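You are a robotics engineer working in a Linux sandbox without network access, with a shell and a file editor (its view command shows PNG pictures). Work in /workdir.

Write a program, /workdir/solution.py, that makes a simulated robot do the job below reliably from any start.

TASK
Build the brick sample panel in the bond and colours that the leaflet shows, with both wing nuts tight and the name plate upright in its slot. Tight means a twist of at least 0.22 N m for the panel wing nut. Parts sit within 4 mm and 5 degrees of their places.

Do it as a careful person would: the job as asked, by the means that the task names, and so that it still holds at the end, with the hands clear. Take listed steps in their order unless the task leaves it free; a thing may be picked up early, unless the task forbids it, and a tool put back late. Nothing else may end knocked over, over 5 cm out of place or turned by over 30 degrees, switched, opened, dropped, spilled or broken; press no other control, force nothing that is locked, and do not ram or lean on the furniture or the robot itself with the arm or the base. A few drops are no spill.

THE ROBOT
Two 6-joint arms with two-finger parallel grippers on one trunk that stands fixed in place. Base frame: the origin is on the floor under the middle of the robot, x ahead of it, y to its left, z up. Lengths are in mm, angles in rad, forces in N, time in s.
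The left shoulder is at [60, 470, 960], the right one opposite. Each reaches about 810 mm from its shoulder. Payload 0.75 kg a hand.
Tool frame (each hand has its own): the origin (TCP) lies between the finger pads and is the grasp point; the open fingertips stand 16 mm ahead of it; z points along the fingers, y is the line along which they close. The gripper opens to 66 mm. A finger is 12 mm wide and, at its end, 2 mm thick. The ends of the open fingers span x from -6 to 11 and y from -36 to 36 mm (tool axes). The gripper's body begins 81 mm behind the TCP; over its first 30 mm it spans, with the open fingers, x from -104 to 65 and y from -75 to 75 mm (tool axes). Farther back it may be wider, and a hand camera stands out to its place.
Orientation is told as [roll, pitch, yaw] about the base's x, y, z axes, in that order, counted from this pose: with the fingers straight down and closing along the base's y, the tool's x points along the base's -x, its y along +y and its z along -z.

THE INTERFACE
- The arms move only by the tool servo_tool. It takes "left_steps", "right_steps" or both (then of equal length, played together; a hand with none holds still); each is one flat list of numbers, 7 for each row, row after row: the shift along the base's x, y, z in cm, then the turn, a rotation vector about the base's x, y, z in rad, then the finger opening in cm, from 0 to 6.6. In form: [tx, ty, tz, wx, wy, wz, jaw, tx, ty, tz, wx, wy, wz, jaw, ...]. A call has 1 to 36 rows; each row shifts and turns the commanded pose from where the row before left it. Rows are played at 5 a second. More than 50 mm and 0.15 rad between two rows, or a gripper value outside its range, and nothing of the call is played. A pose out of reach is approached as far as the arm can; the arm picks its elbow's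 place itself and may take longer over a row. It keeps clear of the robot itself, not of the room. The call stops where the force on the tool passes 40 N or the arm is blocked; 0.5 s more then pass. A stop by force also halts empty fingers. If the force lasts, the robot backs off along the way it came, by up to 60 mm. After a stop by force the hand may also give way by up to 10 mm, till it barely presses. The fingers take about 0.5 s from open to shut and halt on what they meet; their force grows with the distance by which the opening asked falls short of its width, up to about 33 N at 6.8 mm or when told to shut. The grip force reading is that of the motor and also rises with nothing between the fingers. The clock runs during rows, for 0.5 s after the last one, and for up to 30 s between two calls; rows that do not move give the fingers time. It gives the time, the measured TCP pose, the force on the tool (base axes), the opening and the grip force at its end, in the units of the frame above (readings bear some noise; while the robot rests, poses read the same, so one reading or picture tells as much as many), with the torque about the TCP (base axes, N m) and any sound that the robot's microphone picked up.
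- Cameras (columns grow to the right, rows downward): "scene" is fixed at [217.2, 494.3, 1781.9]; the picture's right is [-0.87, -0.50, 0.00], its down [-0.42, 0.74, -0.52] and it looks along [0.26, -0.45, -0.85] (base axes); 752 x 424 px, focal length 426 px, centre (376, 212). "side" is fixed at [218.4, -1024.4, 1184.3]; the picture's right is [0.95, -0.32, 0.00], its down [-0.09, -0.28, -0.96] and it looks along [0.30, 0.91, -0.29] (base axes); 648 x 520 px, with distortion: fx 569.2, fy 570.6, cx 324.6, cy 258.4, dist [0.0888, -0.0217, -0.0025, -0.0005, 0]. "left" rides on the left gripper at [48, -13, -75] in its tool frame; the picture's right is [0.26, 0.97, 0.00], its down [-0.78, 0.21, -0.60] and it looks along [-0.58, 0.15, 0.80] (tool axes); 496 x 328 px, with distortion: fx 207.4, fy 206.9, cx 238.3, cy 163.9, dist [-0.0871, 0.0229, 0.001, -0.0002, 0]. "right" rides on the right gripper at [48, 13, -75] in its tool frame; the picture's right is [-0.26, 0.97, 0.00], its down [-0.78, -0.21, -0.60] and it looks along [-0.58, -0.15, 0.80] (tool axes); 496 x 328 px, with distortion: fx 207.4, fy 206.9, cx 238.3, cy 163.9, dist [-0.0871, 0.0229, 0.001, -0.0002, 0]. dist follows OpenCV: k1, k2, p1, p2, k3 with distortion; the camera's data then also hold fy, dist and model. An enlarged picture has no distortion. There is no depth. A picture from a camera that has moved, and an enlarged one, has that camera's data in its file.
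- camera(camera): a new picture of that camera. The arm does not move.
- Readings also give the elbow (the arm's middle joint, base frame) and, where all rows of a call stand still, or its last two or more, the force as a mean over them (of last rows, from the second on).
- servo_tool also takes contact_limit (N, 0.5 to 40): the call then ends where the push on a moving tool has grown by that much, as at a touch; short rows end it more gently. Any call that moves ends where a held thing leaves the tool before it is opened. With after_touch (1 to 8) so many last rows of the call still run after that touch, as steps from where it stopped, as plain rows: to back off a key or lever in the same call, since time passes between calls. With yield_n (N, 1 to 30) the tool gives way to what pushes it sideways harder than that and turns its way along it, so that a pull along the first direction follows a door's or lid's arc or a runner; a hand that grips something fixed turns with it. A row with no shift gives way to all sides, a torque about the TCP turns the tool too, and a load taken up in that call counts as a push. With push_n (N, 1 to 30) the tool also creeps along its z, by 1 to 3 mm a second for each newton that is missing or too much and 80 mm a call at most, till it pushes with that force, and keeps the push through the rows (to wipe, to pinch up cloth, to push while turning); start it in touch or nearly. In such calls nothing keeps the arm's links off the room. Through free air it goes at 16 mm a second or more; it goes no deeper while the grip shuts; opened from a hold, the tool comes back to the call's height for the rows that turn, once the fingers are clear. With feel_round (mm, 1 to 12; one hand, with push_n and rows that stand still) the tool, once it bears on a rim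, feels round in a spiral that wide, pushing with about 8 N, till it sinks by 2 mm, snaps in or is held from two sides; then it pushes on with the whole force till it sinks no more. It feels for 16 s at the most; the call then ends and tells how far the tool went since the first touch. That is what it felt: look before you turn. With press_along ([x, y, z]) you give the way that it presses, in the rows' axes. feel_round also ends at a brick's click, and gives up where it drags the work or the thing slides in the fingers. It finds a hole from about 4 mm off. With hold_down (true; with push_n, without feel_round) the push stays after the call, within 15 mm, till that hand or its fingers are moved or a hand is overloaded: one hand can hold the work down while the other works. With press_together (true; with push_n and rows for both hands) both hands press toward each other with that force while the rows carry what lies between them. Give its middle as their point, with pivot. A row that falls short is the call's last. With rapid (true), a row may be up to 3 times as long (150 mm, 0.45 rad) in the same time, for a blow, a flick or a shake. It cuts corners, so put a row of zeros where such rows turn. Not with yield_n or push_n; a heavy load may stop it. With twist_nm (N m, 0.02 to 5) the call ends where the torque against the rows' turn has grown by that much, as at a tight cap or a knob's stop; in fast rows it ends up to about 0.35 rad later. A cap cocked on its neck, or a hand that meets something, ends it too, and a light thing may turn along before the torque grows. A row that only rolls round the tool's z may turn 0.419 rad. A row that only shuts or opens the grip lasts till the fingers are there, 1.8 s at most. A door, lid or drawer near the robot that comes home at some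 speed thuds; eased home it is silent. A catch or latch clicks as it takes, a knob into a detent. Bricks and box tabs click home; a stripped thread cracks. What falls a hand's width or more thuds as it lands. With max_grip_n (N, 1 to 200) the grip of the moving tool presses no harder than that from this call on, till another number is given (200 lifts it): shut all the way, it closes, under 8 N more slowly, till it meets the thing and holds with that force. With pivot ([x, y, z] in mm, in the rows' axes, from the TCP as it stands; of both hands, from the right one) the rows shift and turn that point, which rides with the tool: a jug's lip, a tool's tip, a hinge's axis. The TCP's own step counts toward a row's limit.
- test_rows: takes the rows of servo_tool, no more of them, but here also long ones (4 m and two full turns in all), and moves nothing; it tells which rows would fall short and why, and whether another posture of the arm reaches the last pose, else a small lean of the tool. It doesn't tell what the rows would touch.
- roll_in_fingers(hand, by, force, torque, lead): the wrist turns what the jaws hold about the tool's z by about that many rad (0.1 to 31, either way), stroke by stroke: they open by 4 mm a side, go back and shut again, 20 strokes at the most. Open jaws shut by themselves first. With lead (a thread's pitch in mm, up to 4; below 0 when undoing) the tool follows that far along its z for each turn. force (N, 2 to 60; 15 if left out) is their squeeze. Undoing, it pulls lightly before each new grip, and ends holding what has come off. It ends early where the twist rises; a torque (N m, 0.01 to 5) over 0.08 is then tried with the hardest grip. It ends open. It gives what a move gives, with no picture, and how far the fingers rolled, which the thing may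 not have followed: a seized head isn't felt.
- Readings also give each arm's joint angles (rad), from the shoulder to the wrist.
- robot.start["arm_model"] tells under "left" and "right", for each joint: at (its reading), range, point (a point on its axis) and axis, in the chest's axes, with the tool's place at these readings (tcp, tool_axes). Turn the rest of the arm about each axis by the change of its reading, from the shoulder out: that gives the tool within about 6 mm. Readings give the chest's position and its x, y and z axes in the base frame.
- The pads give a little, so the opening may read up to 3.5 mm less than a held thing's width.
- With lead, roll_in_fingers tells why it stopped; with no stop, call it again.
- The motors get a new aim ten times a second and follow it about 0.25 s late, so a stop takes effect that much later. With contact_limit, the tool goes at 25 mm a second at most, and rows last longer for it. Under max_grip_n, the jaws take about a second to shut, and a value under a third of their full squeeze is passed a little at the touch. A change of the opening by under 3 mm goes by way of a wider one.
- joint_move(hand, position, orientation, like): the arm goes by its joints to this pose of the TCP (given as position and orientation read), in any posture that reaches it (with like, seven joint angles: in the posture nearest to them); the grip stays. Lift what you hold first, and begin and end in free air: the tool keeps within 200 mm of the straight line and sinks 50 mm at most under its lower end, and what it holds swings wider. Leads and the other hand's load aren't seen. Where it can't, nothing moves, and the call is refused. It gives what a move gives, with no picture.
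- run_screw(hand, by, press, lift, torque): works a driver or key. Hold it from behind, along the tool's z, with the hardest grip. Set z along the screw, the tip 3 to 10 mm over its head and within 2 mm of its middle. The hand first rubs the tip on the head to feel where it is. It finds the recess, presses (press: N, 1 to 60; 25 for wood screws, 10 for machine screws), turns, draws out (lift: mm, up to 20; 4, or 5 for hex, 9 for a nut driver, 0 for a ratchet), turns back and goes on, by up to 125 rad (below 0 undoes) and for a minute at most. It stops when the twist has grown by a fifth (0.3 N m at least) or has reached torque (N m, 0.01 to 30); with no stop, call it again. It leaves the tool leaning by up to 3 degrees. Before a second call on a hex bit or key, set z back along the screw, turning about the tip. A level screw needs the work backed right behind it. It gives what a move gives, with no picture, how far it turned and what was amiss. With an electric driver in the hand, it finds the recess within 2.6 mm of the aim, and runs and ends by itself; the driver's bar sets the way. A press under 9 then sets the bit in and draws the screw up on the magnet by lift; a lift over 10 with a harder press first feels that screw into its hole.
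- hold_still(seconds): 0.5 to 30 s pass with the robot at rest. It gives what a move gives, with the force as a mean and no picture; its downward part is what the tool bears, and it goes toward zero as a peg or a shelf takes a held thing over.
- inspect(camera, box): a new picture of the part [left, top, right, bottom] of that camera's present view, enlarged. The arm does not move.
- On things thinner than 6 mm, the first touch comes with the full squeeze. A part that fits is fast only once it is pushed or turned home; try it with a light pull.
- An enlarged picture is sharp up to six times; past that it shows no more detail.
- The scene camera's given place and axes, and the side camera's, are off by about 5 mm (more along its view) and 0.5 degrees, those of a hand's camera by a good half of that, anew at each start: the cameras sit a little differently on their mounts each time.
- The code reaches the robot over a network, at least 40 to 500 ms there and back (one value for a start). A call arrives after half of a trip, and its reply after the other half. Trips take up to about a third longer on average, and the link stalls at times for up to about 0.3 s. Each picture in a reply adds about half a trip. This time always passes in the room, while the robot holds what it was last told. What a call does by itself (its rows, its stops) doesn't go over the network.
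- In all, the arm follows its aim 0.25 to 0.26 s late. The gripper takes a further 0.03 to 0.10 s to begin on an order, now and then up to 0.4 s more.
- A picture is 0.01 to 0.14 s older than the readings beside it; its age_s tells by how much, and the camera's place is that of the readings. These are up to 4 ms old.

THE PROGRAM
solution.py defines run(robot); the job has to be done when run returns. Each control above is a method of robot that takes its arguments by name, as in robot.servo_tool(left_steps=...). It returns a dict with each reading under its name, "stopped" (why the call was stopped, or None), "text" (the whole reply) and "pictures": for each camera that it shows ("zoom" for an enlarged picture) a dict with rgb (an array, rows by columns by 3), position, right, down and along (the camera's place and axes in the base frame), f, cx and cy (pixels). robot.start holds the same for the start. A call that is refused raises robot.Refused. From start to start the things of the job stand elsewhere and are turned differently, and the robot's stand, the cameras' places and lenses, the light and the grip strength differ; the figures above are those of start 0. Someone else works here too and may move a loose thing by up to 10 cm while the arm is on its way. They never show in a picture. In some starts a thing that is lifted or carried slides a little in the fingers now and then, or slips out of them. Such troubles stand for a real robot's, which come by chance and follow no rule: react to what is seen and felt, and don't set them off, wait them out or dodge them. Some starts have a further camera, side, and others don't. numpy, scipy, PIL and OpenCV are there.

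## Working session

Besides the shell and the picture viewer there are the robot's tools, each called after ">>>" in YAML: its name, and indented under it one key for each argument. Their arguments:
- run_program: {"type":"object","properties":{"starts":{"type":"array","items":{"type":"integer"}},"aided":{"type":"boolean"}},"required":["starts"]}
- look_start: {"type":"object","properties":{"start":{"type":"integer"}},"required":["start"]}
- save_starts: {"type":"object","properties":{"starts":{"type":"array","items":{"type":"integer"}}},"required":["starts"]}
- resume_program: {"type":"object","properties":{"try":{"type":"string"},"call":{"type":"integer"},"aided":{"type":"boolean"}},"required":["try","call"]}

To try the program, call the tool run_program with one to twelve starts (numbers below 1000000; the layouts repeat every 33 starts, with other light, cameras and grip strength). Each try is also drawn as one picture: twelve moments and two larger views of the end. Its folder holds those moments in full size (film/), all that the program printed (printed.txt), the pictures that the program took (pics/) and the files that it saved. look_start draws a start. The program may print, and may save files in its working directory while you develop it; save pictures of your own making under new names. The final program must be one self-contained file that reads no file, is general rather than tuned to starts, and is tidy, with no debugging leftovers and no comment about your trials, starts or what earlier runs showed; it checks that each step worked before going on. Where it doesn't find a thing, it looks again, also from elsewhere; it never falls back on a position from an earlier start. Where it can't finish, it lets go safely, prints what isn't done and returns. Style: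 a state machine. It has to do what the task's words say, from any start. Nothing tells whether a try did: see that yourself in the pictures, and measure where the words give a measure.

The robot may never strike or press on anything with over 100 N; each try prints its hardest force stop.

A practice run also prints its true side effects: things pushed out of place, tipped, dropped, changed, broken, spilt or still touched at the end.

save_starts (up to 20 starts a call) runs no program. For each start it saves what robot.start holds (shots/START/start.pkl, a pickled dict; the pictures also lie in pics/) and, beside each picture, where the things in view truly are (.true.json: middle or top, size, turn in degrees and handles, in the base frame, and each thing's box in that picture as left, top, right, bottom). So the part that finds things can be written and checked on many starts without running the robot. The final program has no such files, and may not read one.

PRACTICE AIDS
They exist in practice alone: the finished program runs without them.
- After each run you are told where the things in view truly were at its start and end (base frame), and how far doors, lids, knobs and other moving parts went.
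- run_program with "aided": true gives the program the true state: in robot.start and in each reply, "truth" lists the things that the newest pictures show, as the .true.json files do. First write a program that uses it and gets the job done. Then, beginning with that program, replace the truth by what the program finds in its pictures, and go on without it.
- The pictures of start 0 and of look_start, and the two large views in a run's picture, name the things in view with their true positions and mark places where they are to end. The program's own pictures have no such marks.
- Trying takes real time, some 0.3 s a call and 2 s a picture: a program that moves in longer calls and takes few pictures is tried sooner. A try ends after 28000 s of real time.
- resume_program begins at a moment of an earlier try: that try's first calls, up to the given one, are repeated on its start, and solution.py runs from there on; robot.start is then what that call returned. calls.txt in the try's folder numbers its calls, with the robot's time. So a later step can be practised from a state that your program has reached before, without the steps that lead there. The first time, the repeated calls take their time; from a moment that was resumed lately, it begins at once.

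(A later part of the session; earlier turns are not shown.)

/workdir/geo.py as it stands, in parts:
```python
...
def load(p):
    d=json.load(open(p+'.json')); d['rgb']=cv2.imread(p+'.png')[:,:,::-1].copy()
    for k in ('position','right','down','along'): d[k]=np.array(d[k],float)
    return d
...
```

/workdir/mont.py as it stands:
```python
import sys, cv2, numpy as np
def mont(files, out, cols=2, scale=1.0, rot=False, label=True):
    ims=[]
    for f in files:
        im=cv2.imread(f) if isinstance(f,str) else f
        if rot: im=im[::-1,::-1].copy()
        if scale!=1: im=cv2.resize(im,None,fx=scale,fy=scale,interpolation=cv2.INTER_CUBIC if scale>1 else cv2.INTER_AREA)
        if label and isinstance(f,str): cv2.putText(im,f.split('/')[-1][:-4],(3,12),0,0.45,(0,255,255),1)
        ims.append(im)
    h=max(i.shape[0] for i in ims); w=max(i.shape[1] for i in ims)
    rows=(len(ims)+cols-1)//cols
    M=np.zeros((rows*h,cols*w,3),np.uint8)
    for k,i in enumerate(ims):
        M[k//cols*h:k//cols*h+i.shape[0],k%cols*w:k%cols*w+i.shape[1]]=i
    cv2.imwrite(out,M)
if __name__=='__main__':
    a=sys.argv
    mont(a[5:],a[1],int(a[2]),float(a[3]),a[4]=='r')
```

```bash
cd /workdir; ls runs; cat runs/$(ls runs | tail -1)/printed.txt | cut -c1-420
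```

```text
002_start1
003_start0
005_start0
/workdir/runs/005_start0 ['.link', 'solution.py', 'printed.txt', 'pics'] True
[670, -269, 1020] right hand would fall short: row 1 (row 1: joint 3 at its end (1 is at the shoulder); short by 137.0 mm and 0.0 rad; no clear posture reaches the last pose from here) {'stopped': None, 'right hand would fall short': 'row 1 (row 1: joint 3 at its end (1 is at the shoulder); short by 137.0 mm and 0.0 rad; no clear posture reaches the last pose from here)', 'pictures': {}}
[600, -269, 1020] right hand would fall short: row 1 (row 1: the arm is stretched; short by 43.0 mm and 0.0 rad; no clear posture reaches the last pose from here; it does with the tool turned by [0.367, -0.367, 0.0] rad about the base axes) {'stopped': None, 'right hand would fall short': 'row 1 (row 1: the arm is stretched; short by 43.0 mm and 0.0 rad; no clear posture reaches the last pose from here; it does with 
[670, -160, 800] right hand would fall short: row 1 (row 1: the arm is stretched; short by 129.0 mm and 0.0 rad; no clear posture reaches the last pose from here) {'stopped': None, 'right hand would fall short': 'row 1 (row 1: the arm is stretched; short by 129.0 mm and 0.0 rad; no clear posture reaches the last pose from here)', 'pictures': {}}
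[600, -160, 800] right hand would fall short: row 1 (row 1: joint 2 at its end (1 is at the shoulder); short by 29.0 mm and 0.0 rad; no clear posture reaches the last pose from here; it does with the tool turned by [0.367, -0.367, 0.0] rad about the base axes) {'stopped': None, 'right hand would fall short': 'row 1 (row 1: joint 2 at its end (1 is at the shoulder); short by 29.0 mm and 0.0 rad; no clear posture reach
[570, -160, 800] every row is in reach {'stopped': None, 'every row is in reach': '', 'pictures': {}}
[560, -160, 800] every row is in reach {'stopped': None, 'every row is in reach': '', 'pictures': {}}
move 2.3 [433.6, -307.4, 988.8] [0.003, 0.005, 0.0] [0.408, 0.185, 0.0, 1.573, 0.005, 1.389, 0.407] [1.0, 0.3, 2.7] None [] 1.7
time: 2.3
left_position: [277.6, 78.7, 1083.3]
left_orientation: [0.014, 0.007, -0.005]
left_force: [-1.4, 2.9, -1.4]
left_wrist_torque: [-0.12, -0.03, 0.0]
left_finger_gap: 66.0
left_gripper_force: 0.0
left_joint angles: [1.063, 0.344, 0.0, 1.023, 0.0, 1.791, 1.058]
left_elbow: [138.1, 332.2, 1221.6]
right_position: [433.6, -307.4, 988.8]
right_orientation: [0.003, 0.005, 0.0]
right_force: [1.0, 0.3, 2.7]
right_wrist_torque: [-0.02, 0.12, -0.01]
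right_finger_gap: 65.8
right_gripper_force: 0.1
right_joint angles: [0.408, 0.185, 0.0, 1.573, 0.005, 1.389, 0.407]
right_elbow: [162.4, -426.8, 1243.6]
right joints allow a turn about the tool's z of: [2.618, -3.316]
chest position: [0.0, 0.0, 960.1]
chest axes: [[1.0, 0.0, 0.0], [0.0, 1.0, 0.0], [0.0, 0.0, 1.0]]
still 3.9 [433.9, -307.5, 987.5] [0.002, 0.007, 0.0] [0.407, 0.187, 0.0, 1.573, 0.005, 1.388, 0.407] [-1.2, 0.0, 0.9] None [] 3.3
zero 4.7 [433.8, -307.6, 987.3] [0.002, 0.009, 0.0] [0.407, 0.187, 0.0, 1.574, 0.005, 1.388, 0.407] [0.3, 0.4, 1.3] None [] 4.0
zero 5.5 [433.8, -307.6, 987.2] [0.002, 0.009, 0.0] [0.407, 0.187, 0.0, 1.574, 0.005, 1.388, 0.407] [-0.7, 0.0, 1.9] None [] 5.0
0 1 6.3 [434.2, -307.7, 985.5] [0.0, 0.012, 0.002] [0.407, 0.192, 0.0, 1.574, 0.005, 1.388, 0.403] [-3.2, -1.3, -0.2] None [] 6.6
0 1 7.1 [434.9, -309.0, 983.9] [0.0, 0.016, 0.002] [0.403, 0.195, 0.0, 1.573, 0.005, 1.388, 0.4] [-3.1, -1.7, -1.2] None [] 7.3
0 1 7.9 [437.5, -309.2, 983.2] [0.0, 0.014, 0.002] [0.4, 0.204, 0.0, 1.564, 0.005, 1.388, 0.396] [-4.9, -2.3, -1.7] None [] 8.3
0 1 8.7 [439.6, -309.4, 983.9] [0.0, 0.014, 0.004] [0.398, 0.208, 0.0, 1.555, 0.005, 1.391, 0.393] [-4.8, -1.6, -0.6] None [] 9.1
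0 1 9.5 [441.4, -310.0, 983.3] [0.0, 0.014, 0.004] [0.394, 0.215, 0.0, 1.55, 0.005, 1.391, 0.389] [-4.3, -1.6, -1.7] None [] 9.8
0 1 10.3 [442.7, -309.4, 983.7] [0.0, 0.014, 0.004] [0.394, 0.218, 0.0, 1.543, 0.005, 1.395, 0.389] [-4.9, -1.4, -2.0] None [] 10.5
0 -1 11.2 [442.9, -309.3, 983.3] [0.0, 0.014, 0.004] [0.394, 0.22, 0.0, 1.541, 0.005, 1.395, 0.389] [-3.4, -0.8, -1.5] None [] 11.2
0 -1 12.0 [442.9, -309.3, 983.3] [0.0, 0.014, 0.004] [0.394, 0.22, 0.0, 1.541, 0.005, 1.395, 0.389] [1.2, 0.1, 0.7] None [] 12.5
0 -1 12.8 [441.8, -309.8, 981.7] [-0.002, 0.019, 0.004] [0.394, 0.22, 0.0, 1.546, 0.005, 1.395, 0.389] [3.5, 1.3, 1.4] None [] 13.2
0 -1 13.6 [440.2, -310.5, 979.5] [-0.004, 0.025, 0.004] [0.394, 0.22, 0.0, 1.555, 0.005, 1.393, 0.389] [4.3, 1.2, 1.0] None [] 13.7
0 -1 14.4 [438.2, -311.0, 978.8] [-0.005, 0.028, 0.004] [0.396, 0.215, 0.0, 1.564, 0.005, 1.391, 0.391] [5.6, 2.8, -0.2] None [] 14.4
0 -1 15.2 [436.2, -310.5, 978.4] [-0.005, 0.028, 0.004] [0.398, 0.211, 0.0, 1.571, 0.005, 1.388, 0.393] [5.1, 3.9, -0.1] None [] 15.1
1 1 16.0 [435.5, -308.9, 978.5] [-0.005, 0.028, 0.004] [0.403, 0.209, 0.0, 1.573, 0.005, 1.388, 0.398] [2.5, 0.6, -1.0] None [] 15.7
1 1 16.8 [434.7, -307.3, 978.6] [-0.005, 0.026, 0.002] [0.407, 0.209, 0.0, 1.573, 0.005, 1.388, 0.401] [2.2, 0.9, -0.4] None [] 16.4
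1 1 17.6 [433.8, -305.5, 978.7] [-0.005, 0.026, 0.003] [0.412, 0.209, 0.0, 1.573, 0.005, 1.388, 0.407] [0.2, -0.7, -2.1] None [] 17.6
1 1 18.5 [433.2, -303.5, 978.8] [-0.005, 0.026, 0.003] [0.417, 0.209, 0.0, 1.571, 0.005, 1.388, 0.412] [0.3, -0.1, -1.2] None [] 18.5
1 1 19.3 [432.3, -301.5, 978.8] [-0.005, 0.026, 0.003] [0.422, 0.209, 0.0, 1.571, 0.005, 1.388, 0.417] [-0.8, 0.1, -2.7] None [] 19.3
1 1 20.1 [432.7, -299.9, 980.1] [-0.005, 0.023, 0.003] [0.426, 0.209, 0.0, 1.567, 0.005, 1.388, 0.421] [-2.9, -1.6, -2.0] None [] 20.1
1 -1 20.9 [433.1, -299.3, 980.8] [-0.004, 0.019, 0.003] [0.426, 0.209, 0.0, 1.566, 0.005, 1.388, 0.421] [-1.1, -1.2, -1.0] None [] 20.8
1 -1 21.7 [434.0, -300.9, 981.1] [-0.004, 0.019, 0.003] [0.422, 0.209, 0.0, 1.564, 0.005, 1.388, 0.417] [0.6, 0.6, -0.7] None [] 21.5
1 -1 22.6 [434.5, -302.4, 980.9] [-0.004, 0.019, 0.003] [0.419, 0.209, 0.0, 1.566, 0.005, 1.388, 0.414] [2.0, 1.0, 0.7] None [] 22.3
1 -1 23.4 [435.1, -303.9, 980.5] [-0.004, 0.021, 0.002] [0.414, 0.209, 0.0, 1.566, 0.005, 1.388, 0.41] [3.9, 2.1, 1.1] None [] 23.5
1 -1 24.2 [435.5, -305.9, 980.5] [-0.004, 0.021, 0.002] [0.41, 0.208, 0.0, 1.567, 0.005, 1.388, 0.405] [4.2, 2.1, 0.5] None [] 24.3
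1 -1 25.0 [435.1, -308.3, 979.2] [-0.005, 0.024, 0.002] [0.405, 0.208, 0.0, 1.573, 0.005, 1.388, 0.4] [4.7, 3.0, 0.8] None [] 24.9
2 1 25.8 [434.9, -308.4, 979.2] [-0.005, 0.024, 0.002] [0.405, 0.208, 0.0, 1.573, 0.005, 1.388, 0.4] [3.3, 2.6, -1.9] None [] 25.6
2 1 26.6 [433.9, -308.8, 979.4] [-0.007, 0.031, 0.002] [0.405, 0.208, 0.0, 1.573, 0.005, 1.395, 0.4] [1.5, 1.1, -1.8] None [] 26.5
2 1 27.4 [433.4, -309.1, 979.7] [-0.009, 0.033, 0.002] [0.405, 0.208, 0.0, 1.573, 0.005, 1.398, 0.4] [1.2, 0.1, -1.9] None [] 27.1
2 1 28.3 [433.3, -309.1, 981.6] [-0.008, 0.035, 0.002] [0.405, 0.206, 0.0, 1.567, 0.005, 1.405, 0.4] [0.3, 0.5, -2.6] None [] 27.8
2 1 29.1 [433.5, -309.0, 983.3] [-0.008, 0.035, 0.002] [0.405, 0.206, 0.0, 1.562, 0.005, 1.412, 0.4] [0.1, 1.7, -3.3] None [] 28.9
2 1 29.9 [433.4, -309.3, 984.9] [-0.01, 0.037, 0.002] [0.405, 0.206, 0.0, 1.557, 0.005, 1.417, 0.4] [0.6, 0.8, -3.0] None [] 29.6
2 -1 30.7 [433.5, -309.3, 985.2] [-0.008, 0.035, 0.002] [0.405, 0.204, 0.0, 1.557, 0.005, 1.417, 0.4] [2.1, 0.5, -1.8] None [] 30.3
2 -1 31.5 [434.4, -308.7, 985.4] [-0.007, 0.029, 0.002] [0.405, 0.204, 0.0, 1.557, 0.005, 1.412, 0.4] [3.9, 0.9, 0.3] None [] 31.3
2 -1 32.3 [435.6, -308.2, 985.3] [-0.005, 0.024, 0.002] [0.403, 0.204, 0.0, 1.557, 0.005, 1.405, 0.4] [3.0, 1.8, 0.4] None [] 32.1
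2 -1 33.1 [435.3, -308.4, 983.7] [-0.004, 0.023, 0.002] [0.403, 0.204, 0.0, 1.564, 0.005, 1.398, 0.4] [4.5, 2.4, 1.8] None [] 32.7
2 -1 34.0 [434.9, -308.7, 981.9] [-0.004, 0.023, 0.002] [0.403, 0.204, 0.0, 1.569, 0.005, 1.393, 0.4] [4.5, 2.0, 1.0] None [] 33.4
2 -1 34.8 [434.3, -309.0, 980.0] [-0.005, 0.024, 0.002] [0.403, 0.202, 0.0, 1.576, 0.005, 1.386, 0.4] [4.2, 2.1, 0.8] None [] 34.6
```

```bash
cd /workdir; cat > kin.py <<'EOF'
import numpy as np
from scipy.spatial.transform import Rotation as Rot
EX,EY,EZ=np.eye(3)
DOWN=np.diag([-1.,1,-1])
SIDE={'left':1,'right':-1}
def rv(v): return Rot.from_rotvec(v).as_matrix()
def logm(R): return Rot.from_matrix(R).as_rotvec()
def rx(a): c,s=np.cos(a),np.sin(a); return np.array([[1,0,0],[0,c,-s],[0,s,c]])
def ry(a): c,s=np.cos(a),np.sin(a); return np.array([[c,0,s],[0,1,0],[-s,0,c]])
def rz(a): c,s=np.cos(a),np.sin(a); return np.array([[c,-s,0],[s,c,0],[0,0,1]])
def unit(v): v=np.asarray(v,float); return v/np.linalg.norm(v)
def frame(R=np.eye(3),p=(0,0,0)):
    T=np.eye(4); T[:3,:3]=R; T[:3,3]=p; return T
def inv(T): return frame(T[:3,:3].T,-T[:3,:3].T@T[:3,3])
def axes(z,y):
    z=unit(z); y=unit(np.array(y,float)-z*np.dot(y,z)); return np.column_stack([np.cross(y,z),y,z])
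TOOL=np.array([[0,0,1.],[0,1,0],[-1,0,0]])
def shoulder(h): return np.array([60.,470*SIDE[h],960])
def fk(h,q):
    s=-SIDE[h]
    R=rz(s*q[0])@ry(q[1]); p=shoulder(h)+R@[60,0,300]
    R=R@ry(q[2]-np.pi/2); p=p+R@[300,0,0]
    R=R@rx(s*q[3])@ry(q[4])@rx(s*q[5])
    return frame(R@TOOL,p+R@[200,0,0])
UP=np.hypot(60,300); OFF=np.arctan2(60,300)
LO=np.array([-3.054,-1.815,0.035,-3.054,-1.8326,-3.054]); HI=np.array([3.054,1.2217,3.106,3.054,2.199,3.054])
def ik_all(h,T):
    s=-SIDE[h]; w=T[:3,3]-200*T[:3,2]-shoulder(h); d=np.linalg.norm(w)
    if d>=UP+300: return []
    az=np.arctan2(w[1],w[0]); el=np.arctan2(w[2],np.hypot(w[0],w[1]))
    q1=np.pi/2-el-np.arccos((UP*UP+d*d-9e4)/(2*UP*d))-OFF
    q2=np.pi-np.arccos((UP*UP+9e4-d*d)/(600*UP))+OFF
    M=(rz(az)@ry(q1+q2-np.pi/2)).T@T[:3,:3]@TOOL.T
    out=[]
    for g in (1,-1):
        b=g*np.arccos(np.clip(M[0,0],-1,1))
        a=np.arctan2(g*M[1,0],-g*M[2,0]); c=np.arctan2(g*M[0,1],g*M[0,2])
        q=np.array([s*az,q1,q2,s*a,b,s*c])
        if (q>LO).all() and (q<HI).all(): out.append(q)
    return out
def ik(h,T,near):
    a=ik_all(h,T)
    return min(a,key=lambda q:np.abs(q-near).sum()) if a else None
def read_pose(r,h): return frame(Rot.from_euler('xyz',r[h+'_orientation']).as_matrix()@DOWN,r[h+'_position'])
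def read_q(r,h): return np.delete(np.array(r[h+'_joint angles'],float),2)
EOF
python3 - <<'EOF'
from kin import *
import pickle
np.set_printoptions(precision=4,suppress=True)
for s in (0,1,5):
    r=pickle.load(open(f'shots/{s}/start.pkl','rb'))
    for h in SIDE:
        q=read_q(r,h); T=fk(h,q); M=read_pose(r,h)
        print(h,T[:3,3]-M[:3,3],logm(T[:3,:3].T@M[:3,:3]),ik(h,M,q)-q)
        c=r['pictures'][h]; C=inv(M)@frame(np.column_stack([c['right'],c['down'],c['along']]),c['position'])
        print(C[:3].round(3).tolist(),c['f'],c['cx'],c['cy'],c['dist'],c['rgb'].shape)
for s in range(20):
    r=pickle.load(open(f'shots/{s}/start.pkl','rb'))
    print(s,[(k,np.round(c['position']).tolist() if k in('scene','side') else '',c['f'],c['rgb'].shape[:2],'dist' in c) for k,c in r['pictures'].items()], r['chest position'])
EOF
```

```text
left [ 0.2835 -0.3262 -0.7556] [ 0.0003 -0.0011  0.    ] [ 0.0005 -0.0018  0.0002 -0.0008  0.0008  0.0003]
[[0.256, -0.776, -0.576, 47.446], [0.967, 0.206, 0.152, -13.599], [0.001, -0.596, 0.803, -74.067]] 207.4 238.3 163.9 [-0.0871  0.0229  0.001  -0.0002  0.    ] (328, 496, 3)
right [ 0.1063  0.3681 -0.1096] [ 0.0009 -0.0006  0.0015] [ 0.0001 -0.0009  0.0007 -0.0011  0.0005  0.0013]
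[[-0.256, -0.776, -0.576, 48.131], [0.966, -0.205, -0.154, 14.169], [0.001, -0.596, 0.803, -74.9]] 207.4 238.3 163.9 [-0.0871  0.0229  0.001  -0.0002  0.    ] (328, 496, 3)
left [ 0.0673 -0.1778  0.2808] [-0.0014  0.0006 -0.0003] [-0.      0.0002  0.0006 -0.0002  0.0006  0.0003]
[[0.257, -0.774, -0.579, 47.744], [0.966, 0.205, 0.154, -12.402], [-0.0, -0.599, 0.801, -74.427]] 207.4 238.3 163.9 [-0.0871  0.0229  0.001  -0.0002  0.    ] (328, 496, 3)
right [-0.3442  0.1301 -0.0337] [-0.0014 -0.0016  0.0015] [-0.0006 -0.0013  0.0017 -0.0007 -0.0024  0.0007]
[[-0.255, -0.775, -0.578, 49.36], [0.967, -0.205, -0.152, 12.746], [-0.001, -0.598, 0.802, -75.162]] 207.4 238.3 163.9 [-0.0871  0.0229  0.001  -0.0002  0.    ] (328, 496, 3)
left [ 0.0773 -0.1541 -0.5483] [ 0.0003 -0.001  -0.001 ] [ 0.0003 -0.0009 -0.0004 -0.0008  0.0006  0.0011]
[[0.255, -0.776, -0.577, 48.07], [0.967, 0.205, 0.153, -11.552], [-0.0, -0.597, 0.802, -74.234]] 207.4 238.3 163.9 [-0.0871  0.0229  0.001  -0.0002  0.    ] (328, 496, 3)
right [-0.0991  0.6164 -0.5173] [0.0003 0.0002 0.0014] [-0.0012 -0.0008 -0.0007 -0.      0.0019  0.0002]
[[-0.257, -0.775, -0.577, 49.257], [0.966, -0.207, -0.153, 12.198], [-0.001, -0.597, 0.802, -74.488]] 207.4 238.3 163.9 [-0.0871  0.0229  0.001  -0.0002  0.    ] (328, 496, 3)
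0 [('scene', [217.0, 494.0, 1782.0], 425.8, (424, 752), False), ('right', '', 207.4, (328, 496), True), ('left', '', 207.4, (328, 496), True), ('side', [218.0, -1024.0, 1184.0], 569.2, (520, 648), True)] [0.0, 0.0, 960.1]
1 [('scene', [161.0, 629.0, 1666.0], 431.2, (424, 752), False), ('right', '', 207.4, (328, 496), True), ('left', '', 207.4, (328, 496), True), ('side', [234.0, -962.0, 1376.0], 498.5, (520, 648), True)] [-0.0, -0.0, 959.9]
2 [('scene', [72.0, 493.0, 1830.0], 441.9, (424, 752), False), ('right', '', 207.4, (328, 496), True), ('left', '', 207.4, (328, 496), True), ('side', [-407.0, 1067.0, 1321.0], 687.5, (520, 648), True)] [-0.1, 0.0, 960.0]
3 [('scene', [142.0, 790.0, 1564.0], 448.5, (424, 752), False), ('right', '', 207.4, (328, 496), True), ('left', '', 207.4, (328, 496), True), ('side', [13.0, -950.0, 1170.0], 567.7, (520, 648), True)] [0.2, -0.1, 959.9]
4 [('scene', [300.0, -727.0, 1721.0], 424.6, (424, 752), False), ('right', '', 207.4, (328, 496), True), ('left', '', 207.4, (328, 496), True), ('side', [168.0, 862.0, 1296.0], 544.5, (520, 648), True)] [-0.1, -0.1, 960.1]
5 [('scene', [772.0, -640.0, 1676.0], 401.9, (424, 752), False), ('right', '', 207.4, (328, 496), True), ('left', '', 207.4, (328, 496), True), ('side', [-586.0, -1361.0, 1530.0], 687.5, (520, 648), True)] [0.1, -0.0, 960.0]
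6 [('scene', [-216.0, -994.0, 2322.0], 582.5, (424, 752), False), ('right', '', 207.4, (328, 496), True), ('left', '', 207.4, (328, 496), True), ('side', [64.0, 908.0, 1277.0], 557.6, (520, 648), True)] [-0.2, -0.1, 959.9]
7 [('scene', [760.0, -659.0, 1697.0], 418.4, (424, 752), False), ('right', '', 207.4, (328, 496), True), ('left', '', 207.4, (328, 496), True), ('side', [145.0, -986.0, 1264.0], 539.2, (520, 648), True)] [-0.0, -0.1, 960.0]
8 [('scene', [808.0, -583.0, 1688.0], 411.8, (424, 752), False), ('right', '', 207.4, (328, 496), True), ('left', '', 207.4, (328, 496), True), ('side', [117.0, -925.0, 1176.0], 542.1, (520, 648), True)] [-0.1, -0.0, 959.8]
9 [('scene', [-276.0, 900.0, 2346.0], 582.5, (424, 752), False), ('right', '', 207.4, (328, 496), True), ('left', '', 207.4, (328, 496), True), ('side', [98.0, 926.0, 1271.0], 532.1, (520, 648), True)] [-0.2, 0.0, 959.8]
10 [('scene', [315.0, 804.0, 1584.0], 425.9, (424, 752), False), ('right', '', 207.4, (328, 496), True), ('left', '', 207.4, (328, 496), True), ('side', [1.0, -885.0, 1284.0], 546.7, (520, 648), True)] [-0.1, -0.1, 959.9]
11 [('scene', [165.0, -841.0, 1499.0], 400.9, (424, 752), False), ('right', '', 207.4, (328, 496), True), ('left', '', 207.4, (328, 496), True), ('side', [-199.0, 1127.0, 1431.0], 687.5, (520, 648), True)] [0.1, 0.1, 960.0]
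12 [('scene', [288.0, -761.0, 1620.0], 401.0, (424, 752), False), ('right', '', 207.4, (328, 496), True), ('left', '', 207.4, (328, 496), True), ('side', [54.0, 853.0, 1361.0], 545.9, (520, 648), True)] [-0.1, -0.1, 960.1]
13 [('scene', [87.0, 773.0, 1566.0], 446.3, (424, 752), False), ('right', '', 207.4, (328, 496), True), ('left', '', 207.4, (328, 496), True), ('side', [-72.0, 1632.0, 1460.0], 687.5, (520, 648), True)] [0.0, -0.2, 959.9]
14 [('scene', [733.0, 476.0, 1814.0], 477.8, (424, 752), False), ('right', '', 207.4, (328, 496), True), ('left', '', 207.4, (328, 496), True), ('side', [167.0, 985.0, 1164.0], 581.1, (520, 648), True)] [-0.0, 0.0, 959.9]
15 [('scene', [212.0, -703.0, 1674.0], 407.6, (424, 752), False), ('right', '', 207.4, (328, 496), True), ('left', '', 207.4, (328, 496), True), ('side', [61.0, 865.0, 1352.0], 509.4, (520, 648), True)] [0.1, 0.0, 959.9]
16 [('scene', [-19.0, -567.0, 1788.0], 464.9, (424, 752), False), ('right', '', 207.4, (328, 496), True), ('left', '', 207.4, (328, 496), True), ('side', [-352.0, -1151.0, 1396.0], 680.9, (520, 648), True)] [0.1, -0.0, 960.1]
17 [('scene', [6.0, -537.0, 1733.0], 460.4, (424, 752), False), ('right', '', 207.4, (328, 496), True), ('left', '', 207.4, (328, 496), True), ('side', [81.0, -965.0, 1138.0], 577.7, (520, 648), True)] [0.0, 0.1, 960.0]
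18 [('scene', [148.0, -817.0, 1513.0], 403.7, (424, 752), False), ('right', '', 207.4, (328, 496), True), ('left', '', 207.4, (328, 496), True), ('side', [35.0, 1680.0, 1297.0], 687.5, (520, 648), True)] [0.0, -0.0, 960.0]
19 [('scene', [117.0, -693.0, 1651.0], 421.2, (424, 752), False), ('right', '', 207.4, (328, 496), True), ('left', '', 207.4, (328, 496), True), ('side', [94.0, 852.0, 1331.0], 521.9, (520, 648), True)] [-0.0, -0.1, 960.0]
```

```bash
cd /workdir; cat > xp.py <<'EOF'
"""exploration helpers"""
import numpy as np, cv2, pickle, time
from kin import *
np.set_printoptions(precision=2,suppress=True,linewidth=200)
def mount(h):
    s=-SIDE[h]
    z=unit([-0.577,-0.153*s,0.802]); x=unit([-0.256*s,0.9666,0]); y=np.cross(z,x); y=unit(y); x=np.cross(y,z)
    return frame(np.column_stack([x,y,z]),[48.3,12.8*s,-74.7])
def campose(c): return frame(np.column_stack([c['right'],c['down'],c['along']]),c['position'])
def project(c,P,T=None):
    T=campose(c) if T is None else T
    X=(np.atleast_2d(P)-T[:3,3])@T[:3,:3]; x=X[:,0]/X[:,2]; y=X[:,1]/X[:,2]
    if 'dist' in c:
        k1,k2,p1,p2,k3=c['dist']; r=x*x+y*y; g=1+r*(k1+r*(k2+r*k3))
        x,y=x*g+2*p1*x*y+p2*(r+2*x*x),y*g+p1*(r+2*y*y)+2*p2*x*y
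    return np.column_stack([c['f']*x+c['cx'],c.get('fy',c['f'])*y+c['cy']])
class X:
    def __init__(s,robot):
        s.rb=robot; s.r=robot.start; s.f=open('log.txt','w'); s.t0=time.time()
        s.cmd={h:read_pose(s.r,h) for h in SIDE}; s.jaw={h:66. for h in SIDE}; s.n=0; s.shots=[]
        for h in SIDE:
            if s.r[h+'_finger_gap']<64: s.jaw[h]=0 if s.r[h+'_gripper_force']>10 else s.r[h+'_finger_gap']
        s.cams=dict(robot.start['pictures']); s.truth=robot.start.get('truth')
    def log(s,*a): print(*a,file=s.f,flush=True)
    def T(s,h): return read_pose(s.r,h)
    def q(s,h): return read_q(s.r,h)
    def state(s,h,tag=''):
        r=s.r; s.log(f'#{s.n}',tag,r['time'],h[0],r[h+'_position'],r[h+'_orientation'],'q',s.q(h),'F',r[h+'_force'],'M',r[h+'_wrist_torque'],'gap',r[h+'_finger_gap'],r[h+'_gripper_force'],r['stopped'] or '',r.get('sound',''))
    def call(s,name,**k):
        r=getattr(s.rb,name)(**k); s.n+=1
        if 'left_position' in r: s.r=r
        if r.get('truth'): s.truth=r['truth']
        return r
    def play(s,h,poses,jaws=None,**k):
        jaws=[s.jaw[h]]*len(poses) if jaws is None else jaws
        rows=[]; T=s.cmd[h]
        for P,j in zip(poses,jaws):
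            rows.append(list((P[:3,3]-T[:3,3])/10)+list(logm(P[:3,:3]@T[:3,:3].T))+[j/10]); T=P
        for i in range(0,len(rows),36):
            r=s.call('servo_tool',**{h+'_steps':[float(x) for row in rows[i:i+36] for x in row]},**k)
            if r['stopped']:
                s.log('STOP',r['stopped']); s.cmd[h]=s.T(h); s.jaw[h]=jaws[-1]; return r
        s.cmd[h]=T; s.jaw[h]=jaws[-1]
        return r
    def line(s,A,B,step=35,turn=0.12):
        w=logm(B[:3,:3]@A[:3,:3].T); d=B[:3,3]-A[:3,3]
        n=int(max(1,np.ceil(np.linalg.norm(d)/step),np.ceil(np.linalg.norm(w)/turn)))
        return [frame(rv(w*t)@A[:3,:3],A[:3,3]+d*t) for t in np.arange(1,n+1)/n]
    def move(s,h,*Ts,step=35,turn=0.12,jaw=None,**k):
        P=[]; A=s.cmd[h]
        for B in Ts: P+=s.line(A,B,step,turn); A=B
        if jaw is not None: s.jaw[h]=jaw
        return s.play(h,P,**k)
    def jpath(s,h,q0,q1,step=35,turn=0.12):
        for n in range(1,200):
            P=[fk(h,q0+(q1-q0)*t) for t in np.arange(0,n+1)/n]
            if np.abs(q1-q0).max()/n<0.15 and all(np.linalg.norm(a[:3,3]-b[:3,3])<step and np.linalg.norm(logm(a[:3,:3].T@b[:3,:3]))<turn for a,b in zip(P,P[1:])): return P[1:]
    def jmove(s,h,T,q1=None,**k):
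        q0=ik(h,s.cmd[h],s.q(h)); q1=ik(h,T,q0) if q1 is None else q1
        if q1 is None: s.log('no ik',T[:3,3]); return None
        r=s.play(h,s.jpath(h,q0,q1,**k)); s.log('jmove',q1,'->',s.q(h)); return r
    def settle(s,h,T,n=3,tol=1.0):
        for i in range(n):
            q=ik(h,s.T(h),s.q(h)); qt=ik(h,T,q); qc=ik(h,s.cmd[h],q)
            if np.linalg.norm(s.T(h)[:3,3]-T[:3,3])<tol or qc is None or q is None: break
            s.play(h,[fk(h,qc+(qt-q))])
    def grip(s,h,j,rows=1,**k): return s.play(h,[s.cmd[h]]*rows,[j]*rows,**k)
    def keep(s,c,cam,tag):
        d=dict(c); d['cam']=cam; d['tag']=tag; d['r']={k:v for k,v in s.r.items() if k not in('pictures','text','arm_model')}; d['truth']=s.truth
        s.shots.append(d); pickle.dump(d,open(f'shot{len(s.shots)-1:03d}.pkl','wb')); s.log(f'#{s.n} shot',len(s.shots)-1,cam,tag,round(time.time()-s.t0)); return d
    def shot(s,cam,tag=''):
        return s.keep(s.call('camera',camera=cam)['pictures'][cam],cam,tag)
    def zoom(s,cam,P,z,tag=''):
        c=s.cams[cam]; T=s.T(cam)@mount(cam) if cam in SIDE else None
        u,v=project(c,np.array(P,float),T)[0]; H,W=c['rgb'].shape[:2]; w,hh=W/z/2,H/z/2
        u=np.clip(u,w,W-w); v=np.clip(v,hh,H-hh)
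        return s.keep(s.call('inspect',camera=cam,box=[int(u-w),int(v-hh),int(u+w),int(v+hh)])['pictures']['zoom'],cam,tag)
    def view(s,h,c,t):
        """tool pose with the camera at c looking at t, nearest in joint space"""
        best=None
        for a in np.arange(0,6.28,0.1):
            R=axes(np.array(t,float)-c,[0,1,0.01])@rz(a); T=frame(R,c)@inv(mount(h))
            q=ik(h,T,s.q(h))
            if q is not None and T[2,3]>835 and abs(q[4])>0.25:
                k=np.abs(q-s.q(h)).sum()
                if best is None or k<best[0]: best=(k,T)
        return best and best[1]
def tilt(az,th,roll=0):
    """tool leaning th from straight down toward azimuth az"""
    return rz(az)@ry(-th)@DOWN@rz(roll)
EOF
cat > solution.py <<'EOF'
import sys; sys.path.insert(0,'/workdir')
from xp import *
def run(robot):
    x=X(robot); h='right'
    pl=[t for t in x.truth if t['name']=='name plate'][0]['centre']
    bx,by=pl[0]-20,pl[1]-335
    rails=sorted([t for t in x.truth if t['name']=='joint rail'],key=lambda t:t['centre'][0])
    def end(t):
        a=np.radians(t['yaw']); return np.array(t['centre'])+222*np.array([np.cos(a),np.sin(a),0])
    views=[(end(rails[1])+[0,-170,150],[(end(rails[1]),5)]),
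           (end(rails[1])+[0,-30,175],[(end(rails[1]),4)]),
           (np.array([bx-100,by-330,900]),[([bx,by-215,750],5)]),
           (np.array([bx-100,by-150,925]),[([bx,by-200,750],3.5),([bx-45,by,750],3.5)]),
           (np.array([bx-180,by-200,1000]),[([bx,by-209,1000],5),([bx,by+209,1000],6),([bx,by-209,750],5)]),
           (np.array([bx-130,by-420,920]),[([t for t in x.truth if t['name']=='panel wing nut'][0]['centre'],5)]),
           (np.array([bx-230,by-400,920]),[([t for t in x.truth if t['name']=='panel wing nut'][0]['centre'],5)]),
           ]
    for c,zs in views:
        T=x.view(h,c,zs[0][0])
        if T is None: x.log('no view',c); continue
        x.move(h,frame(x.cmd[h][:3,:3],x.cmd[h][:3,3]+[-15,0,15]))
        x.jmove(h,T); x.state(h); x.shot(h)
        for p,z in zs: x.zoom(h,p,z)
EOF
```

```text
(no output)
```

>>> run_program:
  starts: [0,2]
  aided: true

```text
start 0: the program ran to its end; ended at 25 s after 27 calls; force stops 0; side effects: none; picture: runs/006_start0/film.png
truly, at the start (base frame, mm): brick slip middle [410.0, 321.0, 768.0], turned -96.0 degrees; brick slip middle [454.0, -444.0, 768.0], turned -91.0 degrees; joint rail middle [402.0, -55.0, 746.0], turned -94.0 degrees; half brick slip middle [565.0, 264.0, 768.0], turned -80.0 degrees; brick slip middle [391.0, -412.0, 768.0], turned -91.0 degrees; half brick slip middle [745.0, 181.0, 768.0], turned -124.0 degrees; joint rail middle [460.0, -60.0, 746.0], turned -90.0 degrees; brick slip middle [509.0, 304.0, 768.0], turned -94.0 degrees; brick slip middle [508.0, -458.0, 768.0], turned -85.0 degrees; joint rail middle [508.0, -60.0, 746.0], turned -90.0 degrees; half brick slip middle [566.0, -327.0, 768.0], turned -87.0 degrees; brick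 slip middle [461.0, 323.0, 768.0], turned -93.0 degrees; half brick slip middle [626.0, -386.0, 768.0], turned -85.0 degrees; joint rail middle [568.0, -29.0, 746.0], turned -91.0 degrees; name plate middle [690.0, 275.0, 768.0], turned -90.0 degrees; panel wing nut middle [590.0, -514.0, 751.0], turned -119.0 degrees
truly, at the end (base frame, mm): brick slip middle [410.0, 321.0, 768.0], turned -96.0 degrees; brick slip middle [454.0, -444.0, 768.0], turned -91.0 degrees; joint rail middle [402.0, -55.0, 746.0], turned -94.0 degrees; half brick slip middle [565.0, 264.0, 768.0], turned -80.0 degrees; brick slip middle [391.0, -412.0, 768.0], turned -91.0 degrees; half brick slip middle [745.0, 181.0, 768.0], turned -124.0 degrees; joint rail middle [460.0, -60.0, 746.0], turned -90.0 degrees; brick slip middle [509.0, 304.0, 768.0], turned -94.0 degrees; brick slip middle [540.0, -455.0, 750.0], turned -84.0 degrees; joint rail middle [508.0, -60.0, 746.0], turned -90.0 degrees; half brick slip middle [600.0, -320.0, 759.0], turned -83.0 degrees; brick slip middle [461.0, 323.0, 768.0], turned -93.0 degrees; half brick slip middle [662.0, -383.0, 750.0], turned -89.0 degrees; joint rail middle [568.0, -29.0, 746.0], turned -91.0 degrees; name plate middle [690.0, 275.0, 768.0], turned -90.0 degrees; panel wing nut middle [592.0, -514.0, 751.0], turned -103.0 degrees

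start 2: the program ran to its end; ended at 28 s after 27 calls; force stops 0; side effects: none; picture: runs/006_start2/film.png
truly, at the start (base frame, mm): brick slip middle [352.0, 398.0, 768.0], turned -87.0 degrees; brick slip middle [416.0, -374.0, 768.0], turned -92.0 degrees; joint rail middle [338.0, 28.0, 746.0], turned -91.0 degrees; half brick slip middle [525.0, 315.0, 768.0], turned -90.0 degrees; brick slip middle [338.0, -399.0, 768.0], turned -90.0 degrees; half brick slip middle [686.0, 216.0, 768.0], turned -94.0 degrees; joint rail middle [419.0, -7.0, 746.0], turned -91.0 degrees; brick slip middle [481.0, 333.0, 768.0], turned -91.0 degrees; brick slip middle [477.0, -387.0, 768.0], turned -93.0 degrees; joint rail middle [464.0, -10.0, 746.0], turned -90.0 degrees; half brick slip middle [538.0, -305.0, 768.0], turned -96.0 degrees; brick slip middle [443.0, 384.0, 768.0], turned -91.0 degrees; half brick slip middle [600.0, -342.0, 768.0], turned -78.0 degrees; joint rail middle [536.0, 22.0, 746.0], turned -88.0 degrees; name plate middle [640.0, 325.0, 768.0], turned -90.0 degrees; panel wing nut middle [608.0, -483.0, 751.0], turned -102.0 degrees
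truly, at the end (base frame, mm): brick slip middle [352.0, 398.0, 768.0], turned -87.0 degrees; brick slip middle [416.0, -374.0, 768.0], turned -92.0 degrees; joint rail middle [338.0, 28.0, 746.0], turned -91.0 degrees; half brick slip middle [525.0, 315.0, 768.0], turned -90.0 degrees; brick slip middle [338.0, -399.0, 768.0], turned -90.0 degrees; half brick slip middle [686.0, 216.0, 768.0], turned -94.0 degrees; joint rail middle [419.0, -7.0, 746.0], turned -91.0 degrees; brick slip middle [481.0, 333.0, 768.0], turned -91.0 degrees; brick slip middle [507.0, -386.0, 750.0], turned -88.0 degrees; joint rail middle [464.0, -10.0, 746.0], turned -90.0 degrees; half brick slip middle [574.0, -305.0, 759.0], turned -91.0 degrees; brick slip middle [443.0, 384.0, 768.0], turned -91.0 degrees; half brick slip middle [629.0, -338.0, 756.0], turned -90.0 degrees; joint rail middle [536.0, 22.0, 746.0], turned -88.0 degrees; name plate middle [640.0, 325.0, 768.0], turned -90.0 degrees; panel wing nut middle [608.0, -483.0, 751.0], turned -102.0 degrees
```

```bash
cd /workdir; ls runs; for d in $(ls runs | tail -2); do stat -c '%y' runs/$d/solution.py runs/$d/log.txt; done; cat runs/$(ls runs | tail -2 | head -1)/log.txt | cut -c1-220
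```

```text
002_start1
003_start0
005_start0
006_start0
006_start2
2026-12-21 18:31:59.624570383 +0000
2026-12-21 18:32:48.395835929 +0000
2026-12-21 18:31:58.733939863 +0000
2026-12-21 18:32:49.761039025 +0000
jmove [-0.13  0.92  1.33  0.8   1.86 -0.43] -> [-0.14  0.91  1.35  0.8   1.85 -0.42]
#2  4.7 r [454.1, -387.1, 839.6] [1.175, 0.48, 0.412] q [-0.14  0.91  1.35  0.8   1.85 -0.42] F [-2.6, -0.9, 3.7] M [-0.34, -0.09, -0.06] gap 65.5 0.0  
#3 shot 0 right  7
#4 shot 1 right  9
no view [ 460. -312.  921.]
jmove [-0.03  1.04  0.84  0.82  1.51 -0.24] -> [-0.03  1.02  0.9   0.82  1.5  -0.26]
#6  7.7 r [601.4, -341.8, 833.6] [0.841, 0.105, 0.091] q [-0.03  1.02  0.9   0.82  1.5  -0.26] F [-7.6, -0.1, 1.1] M [-0.07, 0.09, 0.1] gap 66.2 0.1  
#7 shot 2 right  15
#8 shot 3 right  16
jmove [0.37 1.03 0.6  0.14 1.44 0.75] -> [0.35 1.01 0.67 0.14 1.42 0.76]
#10  11.1 r [608.6, -241.7, 840.3] [0.135, 0.063, -0.428] q [0.35 1.01 0.67 0.14 1.42 0.76] F [-9.2, -5.1, -0.7] M [0.11, 0.1, -0.05] gap 66.2 0.0  
#11 shot 4 right  21
#12 shot 5 right  22
#13 shot 6 right  23
jmove [ 0.68  0.47  1.5  -1.26  1.08  0.68] -> [ 0.67  0.49  1.5  -1.23  1.07  0.66]
#15  15.9 r [580.0, -268.5, 981.7] [-1.054, -0.369, 0.838] q [ 0.67  0.49  1.5  -1.23  1.07  0.66] F [5.1, 3.1, -1.2] M [0.0, 0.04, -0.13] gap 66.2 0.0  
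#16 shot 7 right  29
#17 shot 8 right  30
#18 shot 9 right  31
#19 shot 10 right  33
jmove [ 0.25  0.68  1.61 -1.1   1.07 -0.97] -> [ 0.25  0.67  1.59 -1.06  1.08 -1.  ]
#21  21.0 r [564.9, -500.8, 840.0] [-0.061, 0.885, 1.855] q [ 0.25  0.67  1.59 -1.06  1.08 -1.  ] F [0.7, 0.1, 2.0] M [-0.06, -0.02, 0.03] gap 66.2 0.1  
#22 shot 11 right  39
#23 shot 12 right  40
jmove [ 0.32  0.49  1.87 -1.04  1.08 -0.09] -> [ 0.31  0.5   1.86 -1.02  1.08 -0.13]
#25  24.2 r [494.0, -488.4, 848.3] [-0.683, 0.557, 0.894] q [ 0.31  0.5   1.86 -1.02  1.08 -0.13] F [4.7, 1.9, -2.6] M [-0.15, 0.01, -0.02] gap 66.2 0.1  
#26 shot 13 right  45
#27 shot 14 right  46
```

```bash
cd /workdir; cat > show.py <<'EOF'
import sys,pickle,cv2,glob
from mont import mont
def sh(run,idx,out='v/a.png',cols=3,scale=1.0):
    ims=[]
    for i in idx:
        c=pickle.load(open(f'{run}/shot{i:03d}.pkl','rb')); im=c['rgb'][:,:,::-1].copy()
        if c['cam'] in('left','right'): im=im[::-1,::-1].copy()
        im=cv2.resize(im,None,fx=scale,fy=scale,interpolation=cv2.INTER_CUBIC if scale>1 else cv2.INTER_AREA)
        cv2.putText(im,f"{i} {c['tag']}",(3,14),0,0.5,(0,255,255),1); ims.append(im)
    mont(ims,out,cols)
def last(k=-1): return sorted(glob.glob('/workdir/runs/*'))[k]
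if __name__=='__main__':
    a=sys.argv; run=last() if a[1]=='-' else 'runs/'+a[1]
    idx=range(len(glob.glob(run+'/shot*.pkl'))) if a[2]=='all' else eval(a[2])
    sh(run,idx,a[5] if len(a)>5 else 'v/a.png',int(a[3]),float(a[4]))
EOF
python3 show.py 006_start0 "[0,1,2,3,4,5,6,7,8,10,12,14]" 3 1.25
```

```text
(no output)
```

View /workdir/v/a.png

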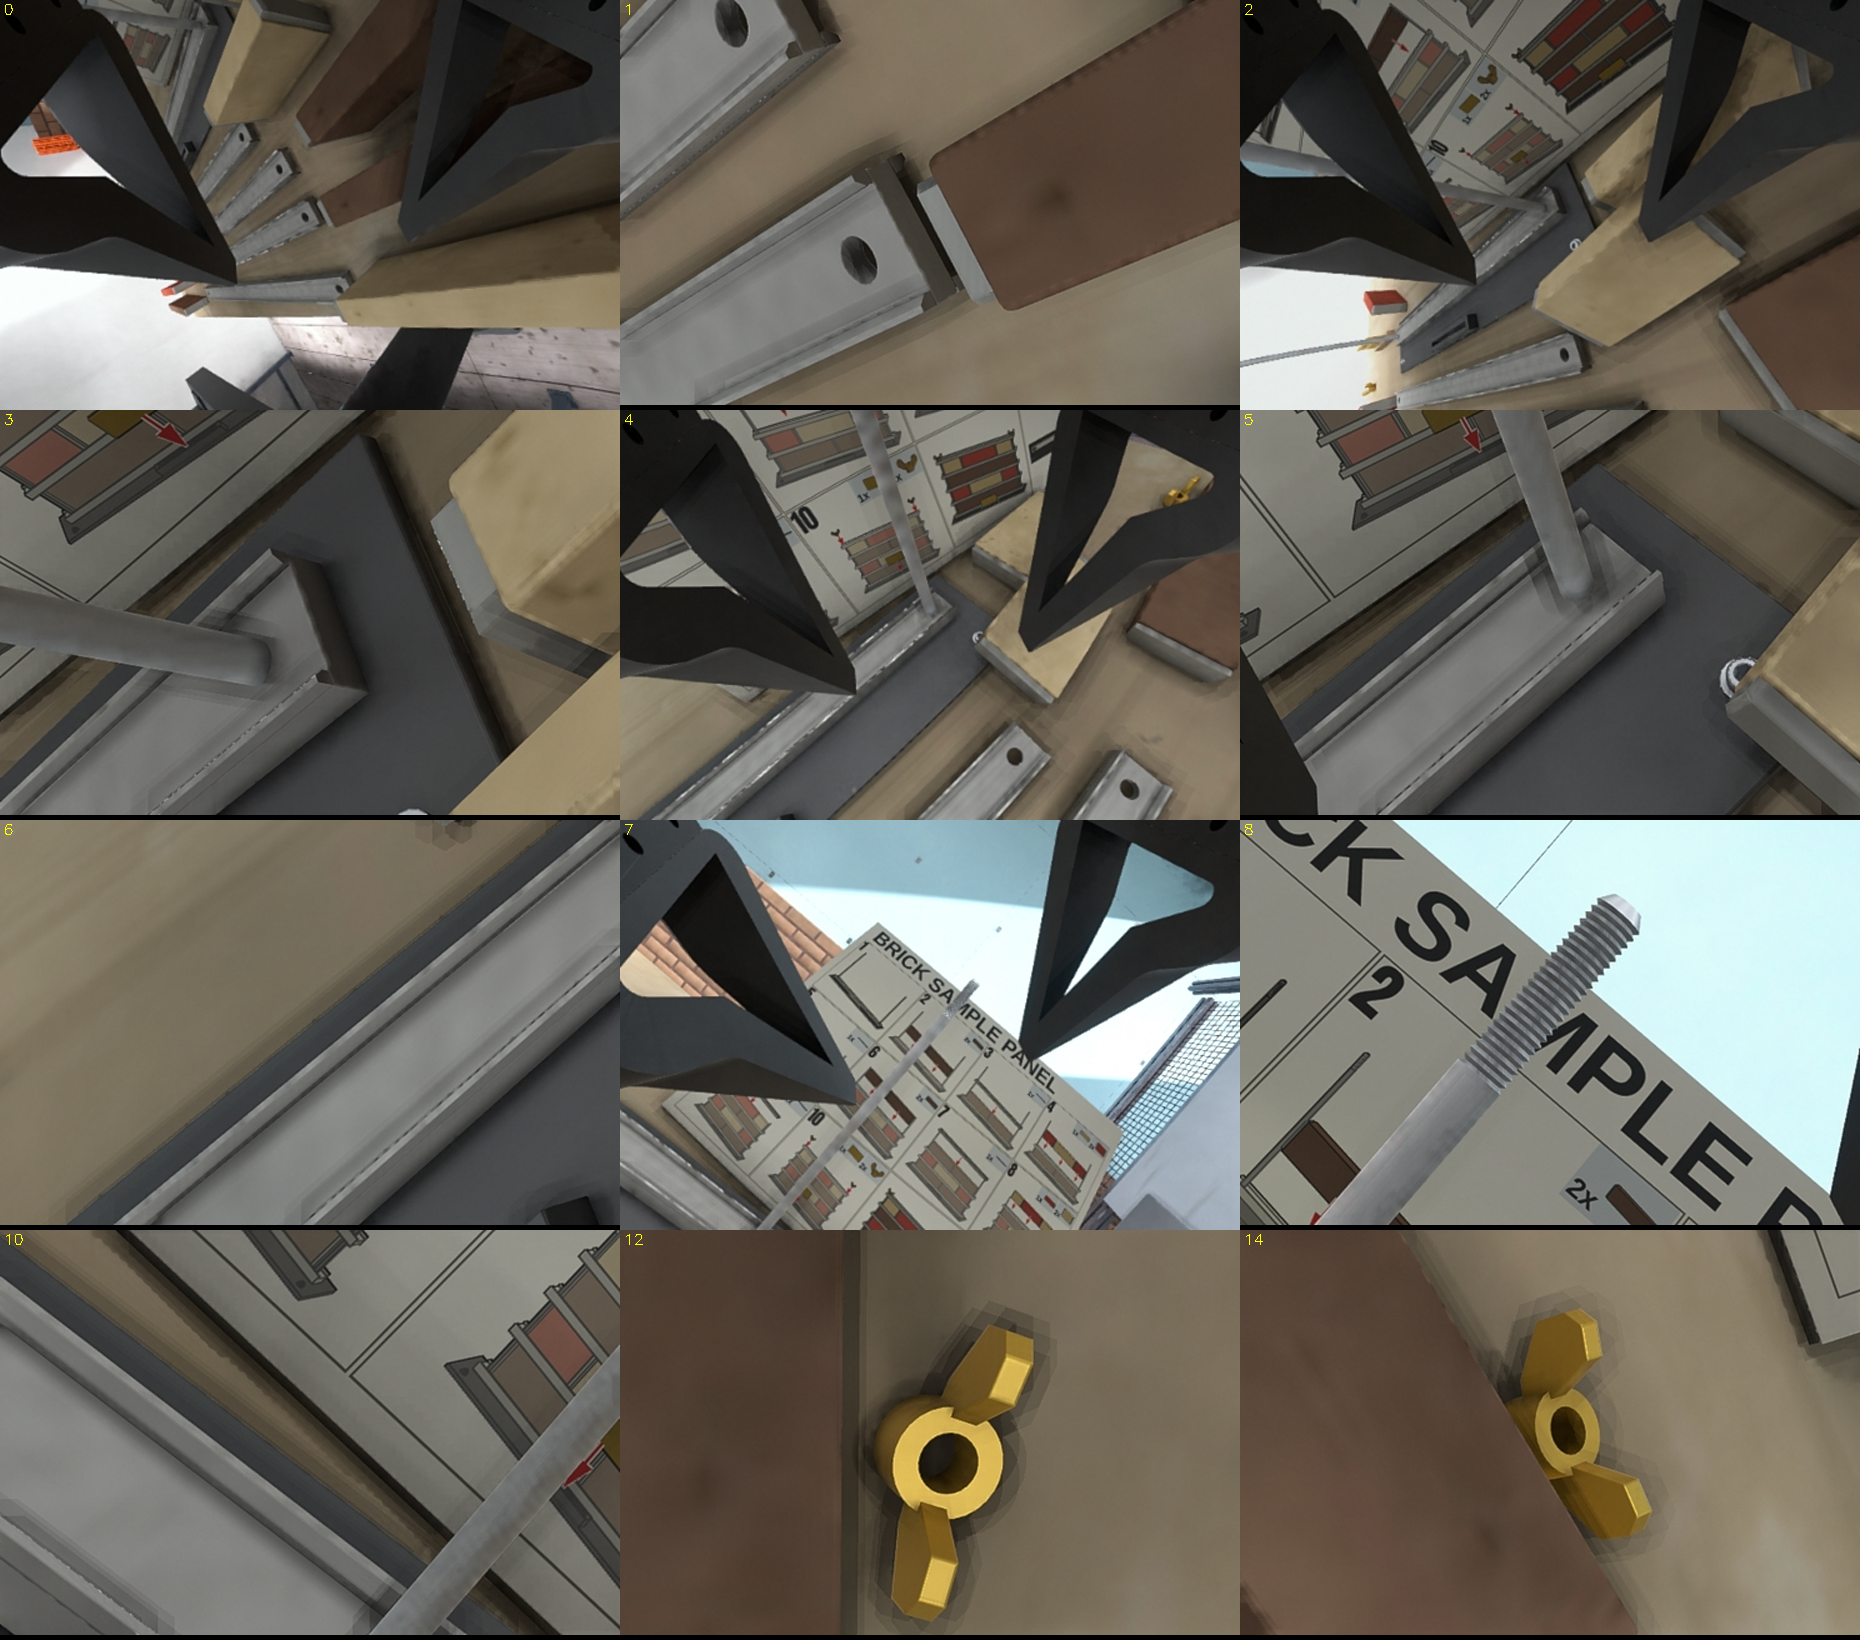

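```bash
cd /workdir; python3 - <<'EOF'
import pickle,cv2
from mont import mont
def g(run,i,box,s):
    im=pickle.load(open(f'runs/{run}/shot{i:03d}.pkl','rb'))['rgb'][::-1,::-1,::-1]
    im=im[box[1]:box[3],box[0]:box[2]].astype('float32')
    im=(im-im.min())/(im.max()-im.min())*255
    return cv2.resize(im.astype('uint8'),None,fx=s,fy=s,interpolation=cv2.INTER_CUBIC)
mont([g('006_start0',1,(150,100,320,270),4),g('006_start0',3,(170,90,340,260),4)],'v/a.png',2)
EOF
python3 show.py 006_start2 "[1,3,5,6,8,12]" 3 1.2 v/b.png
```

```text
(no output)
```

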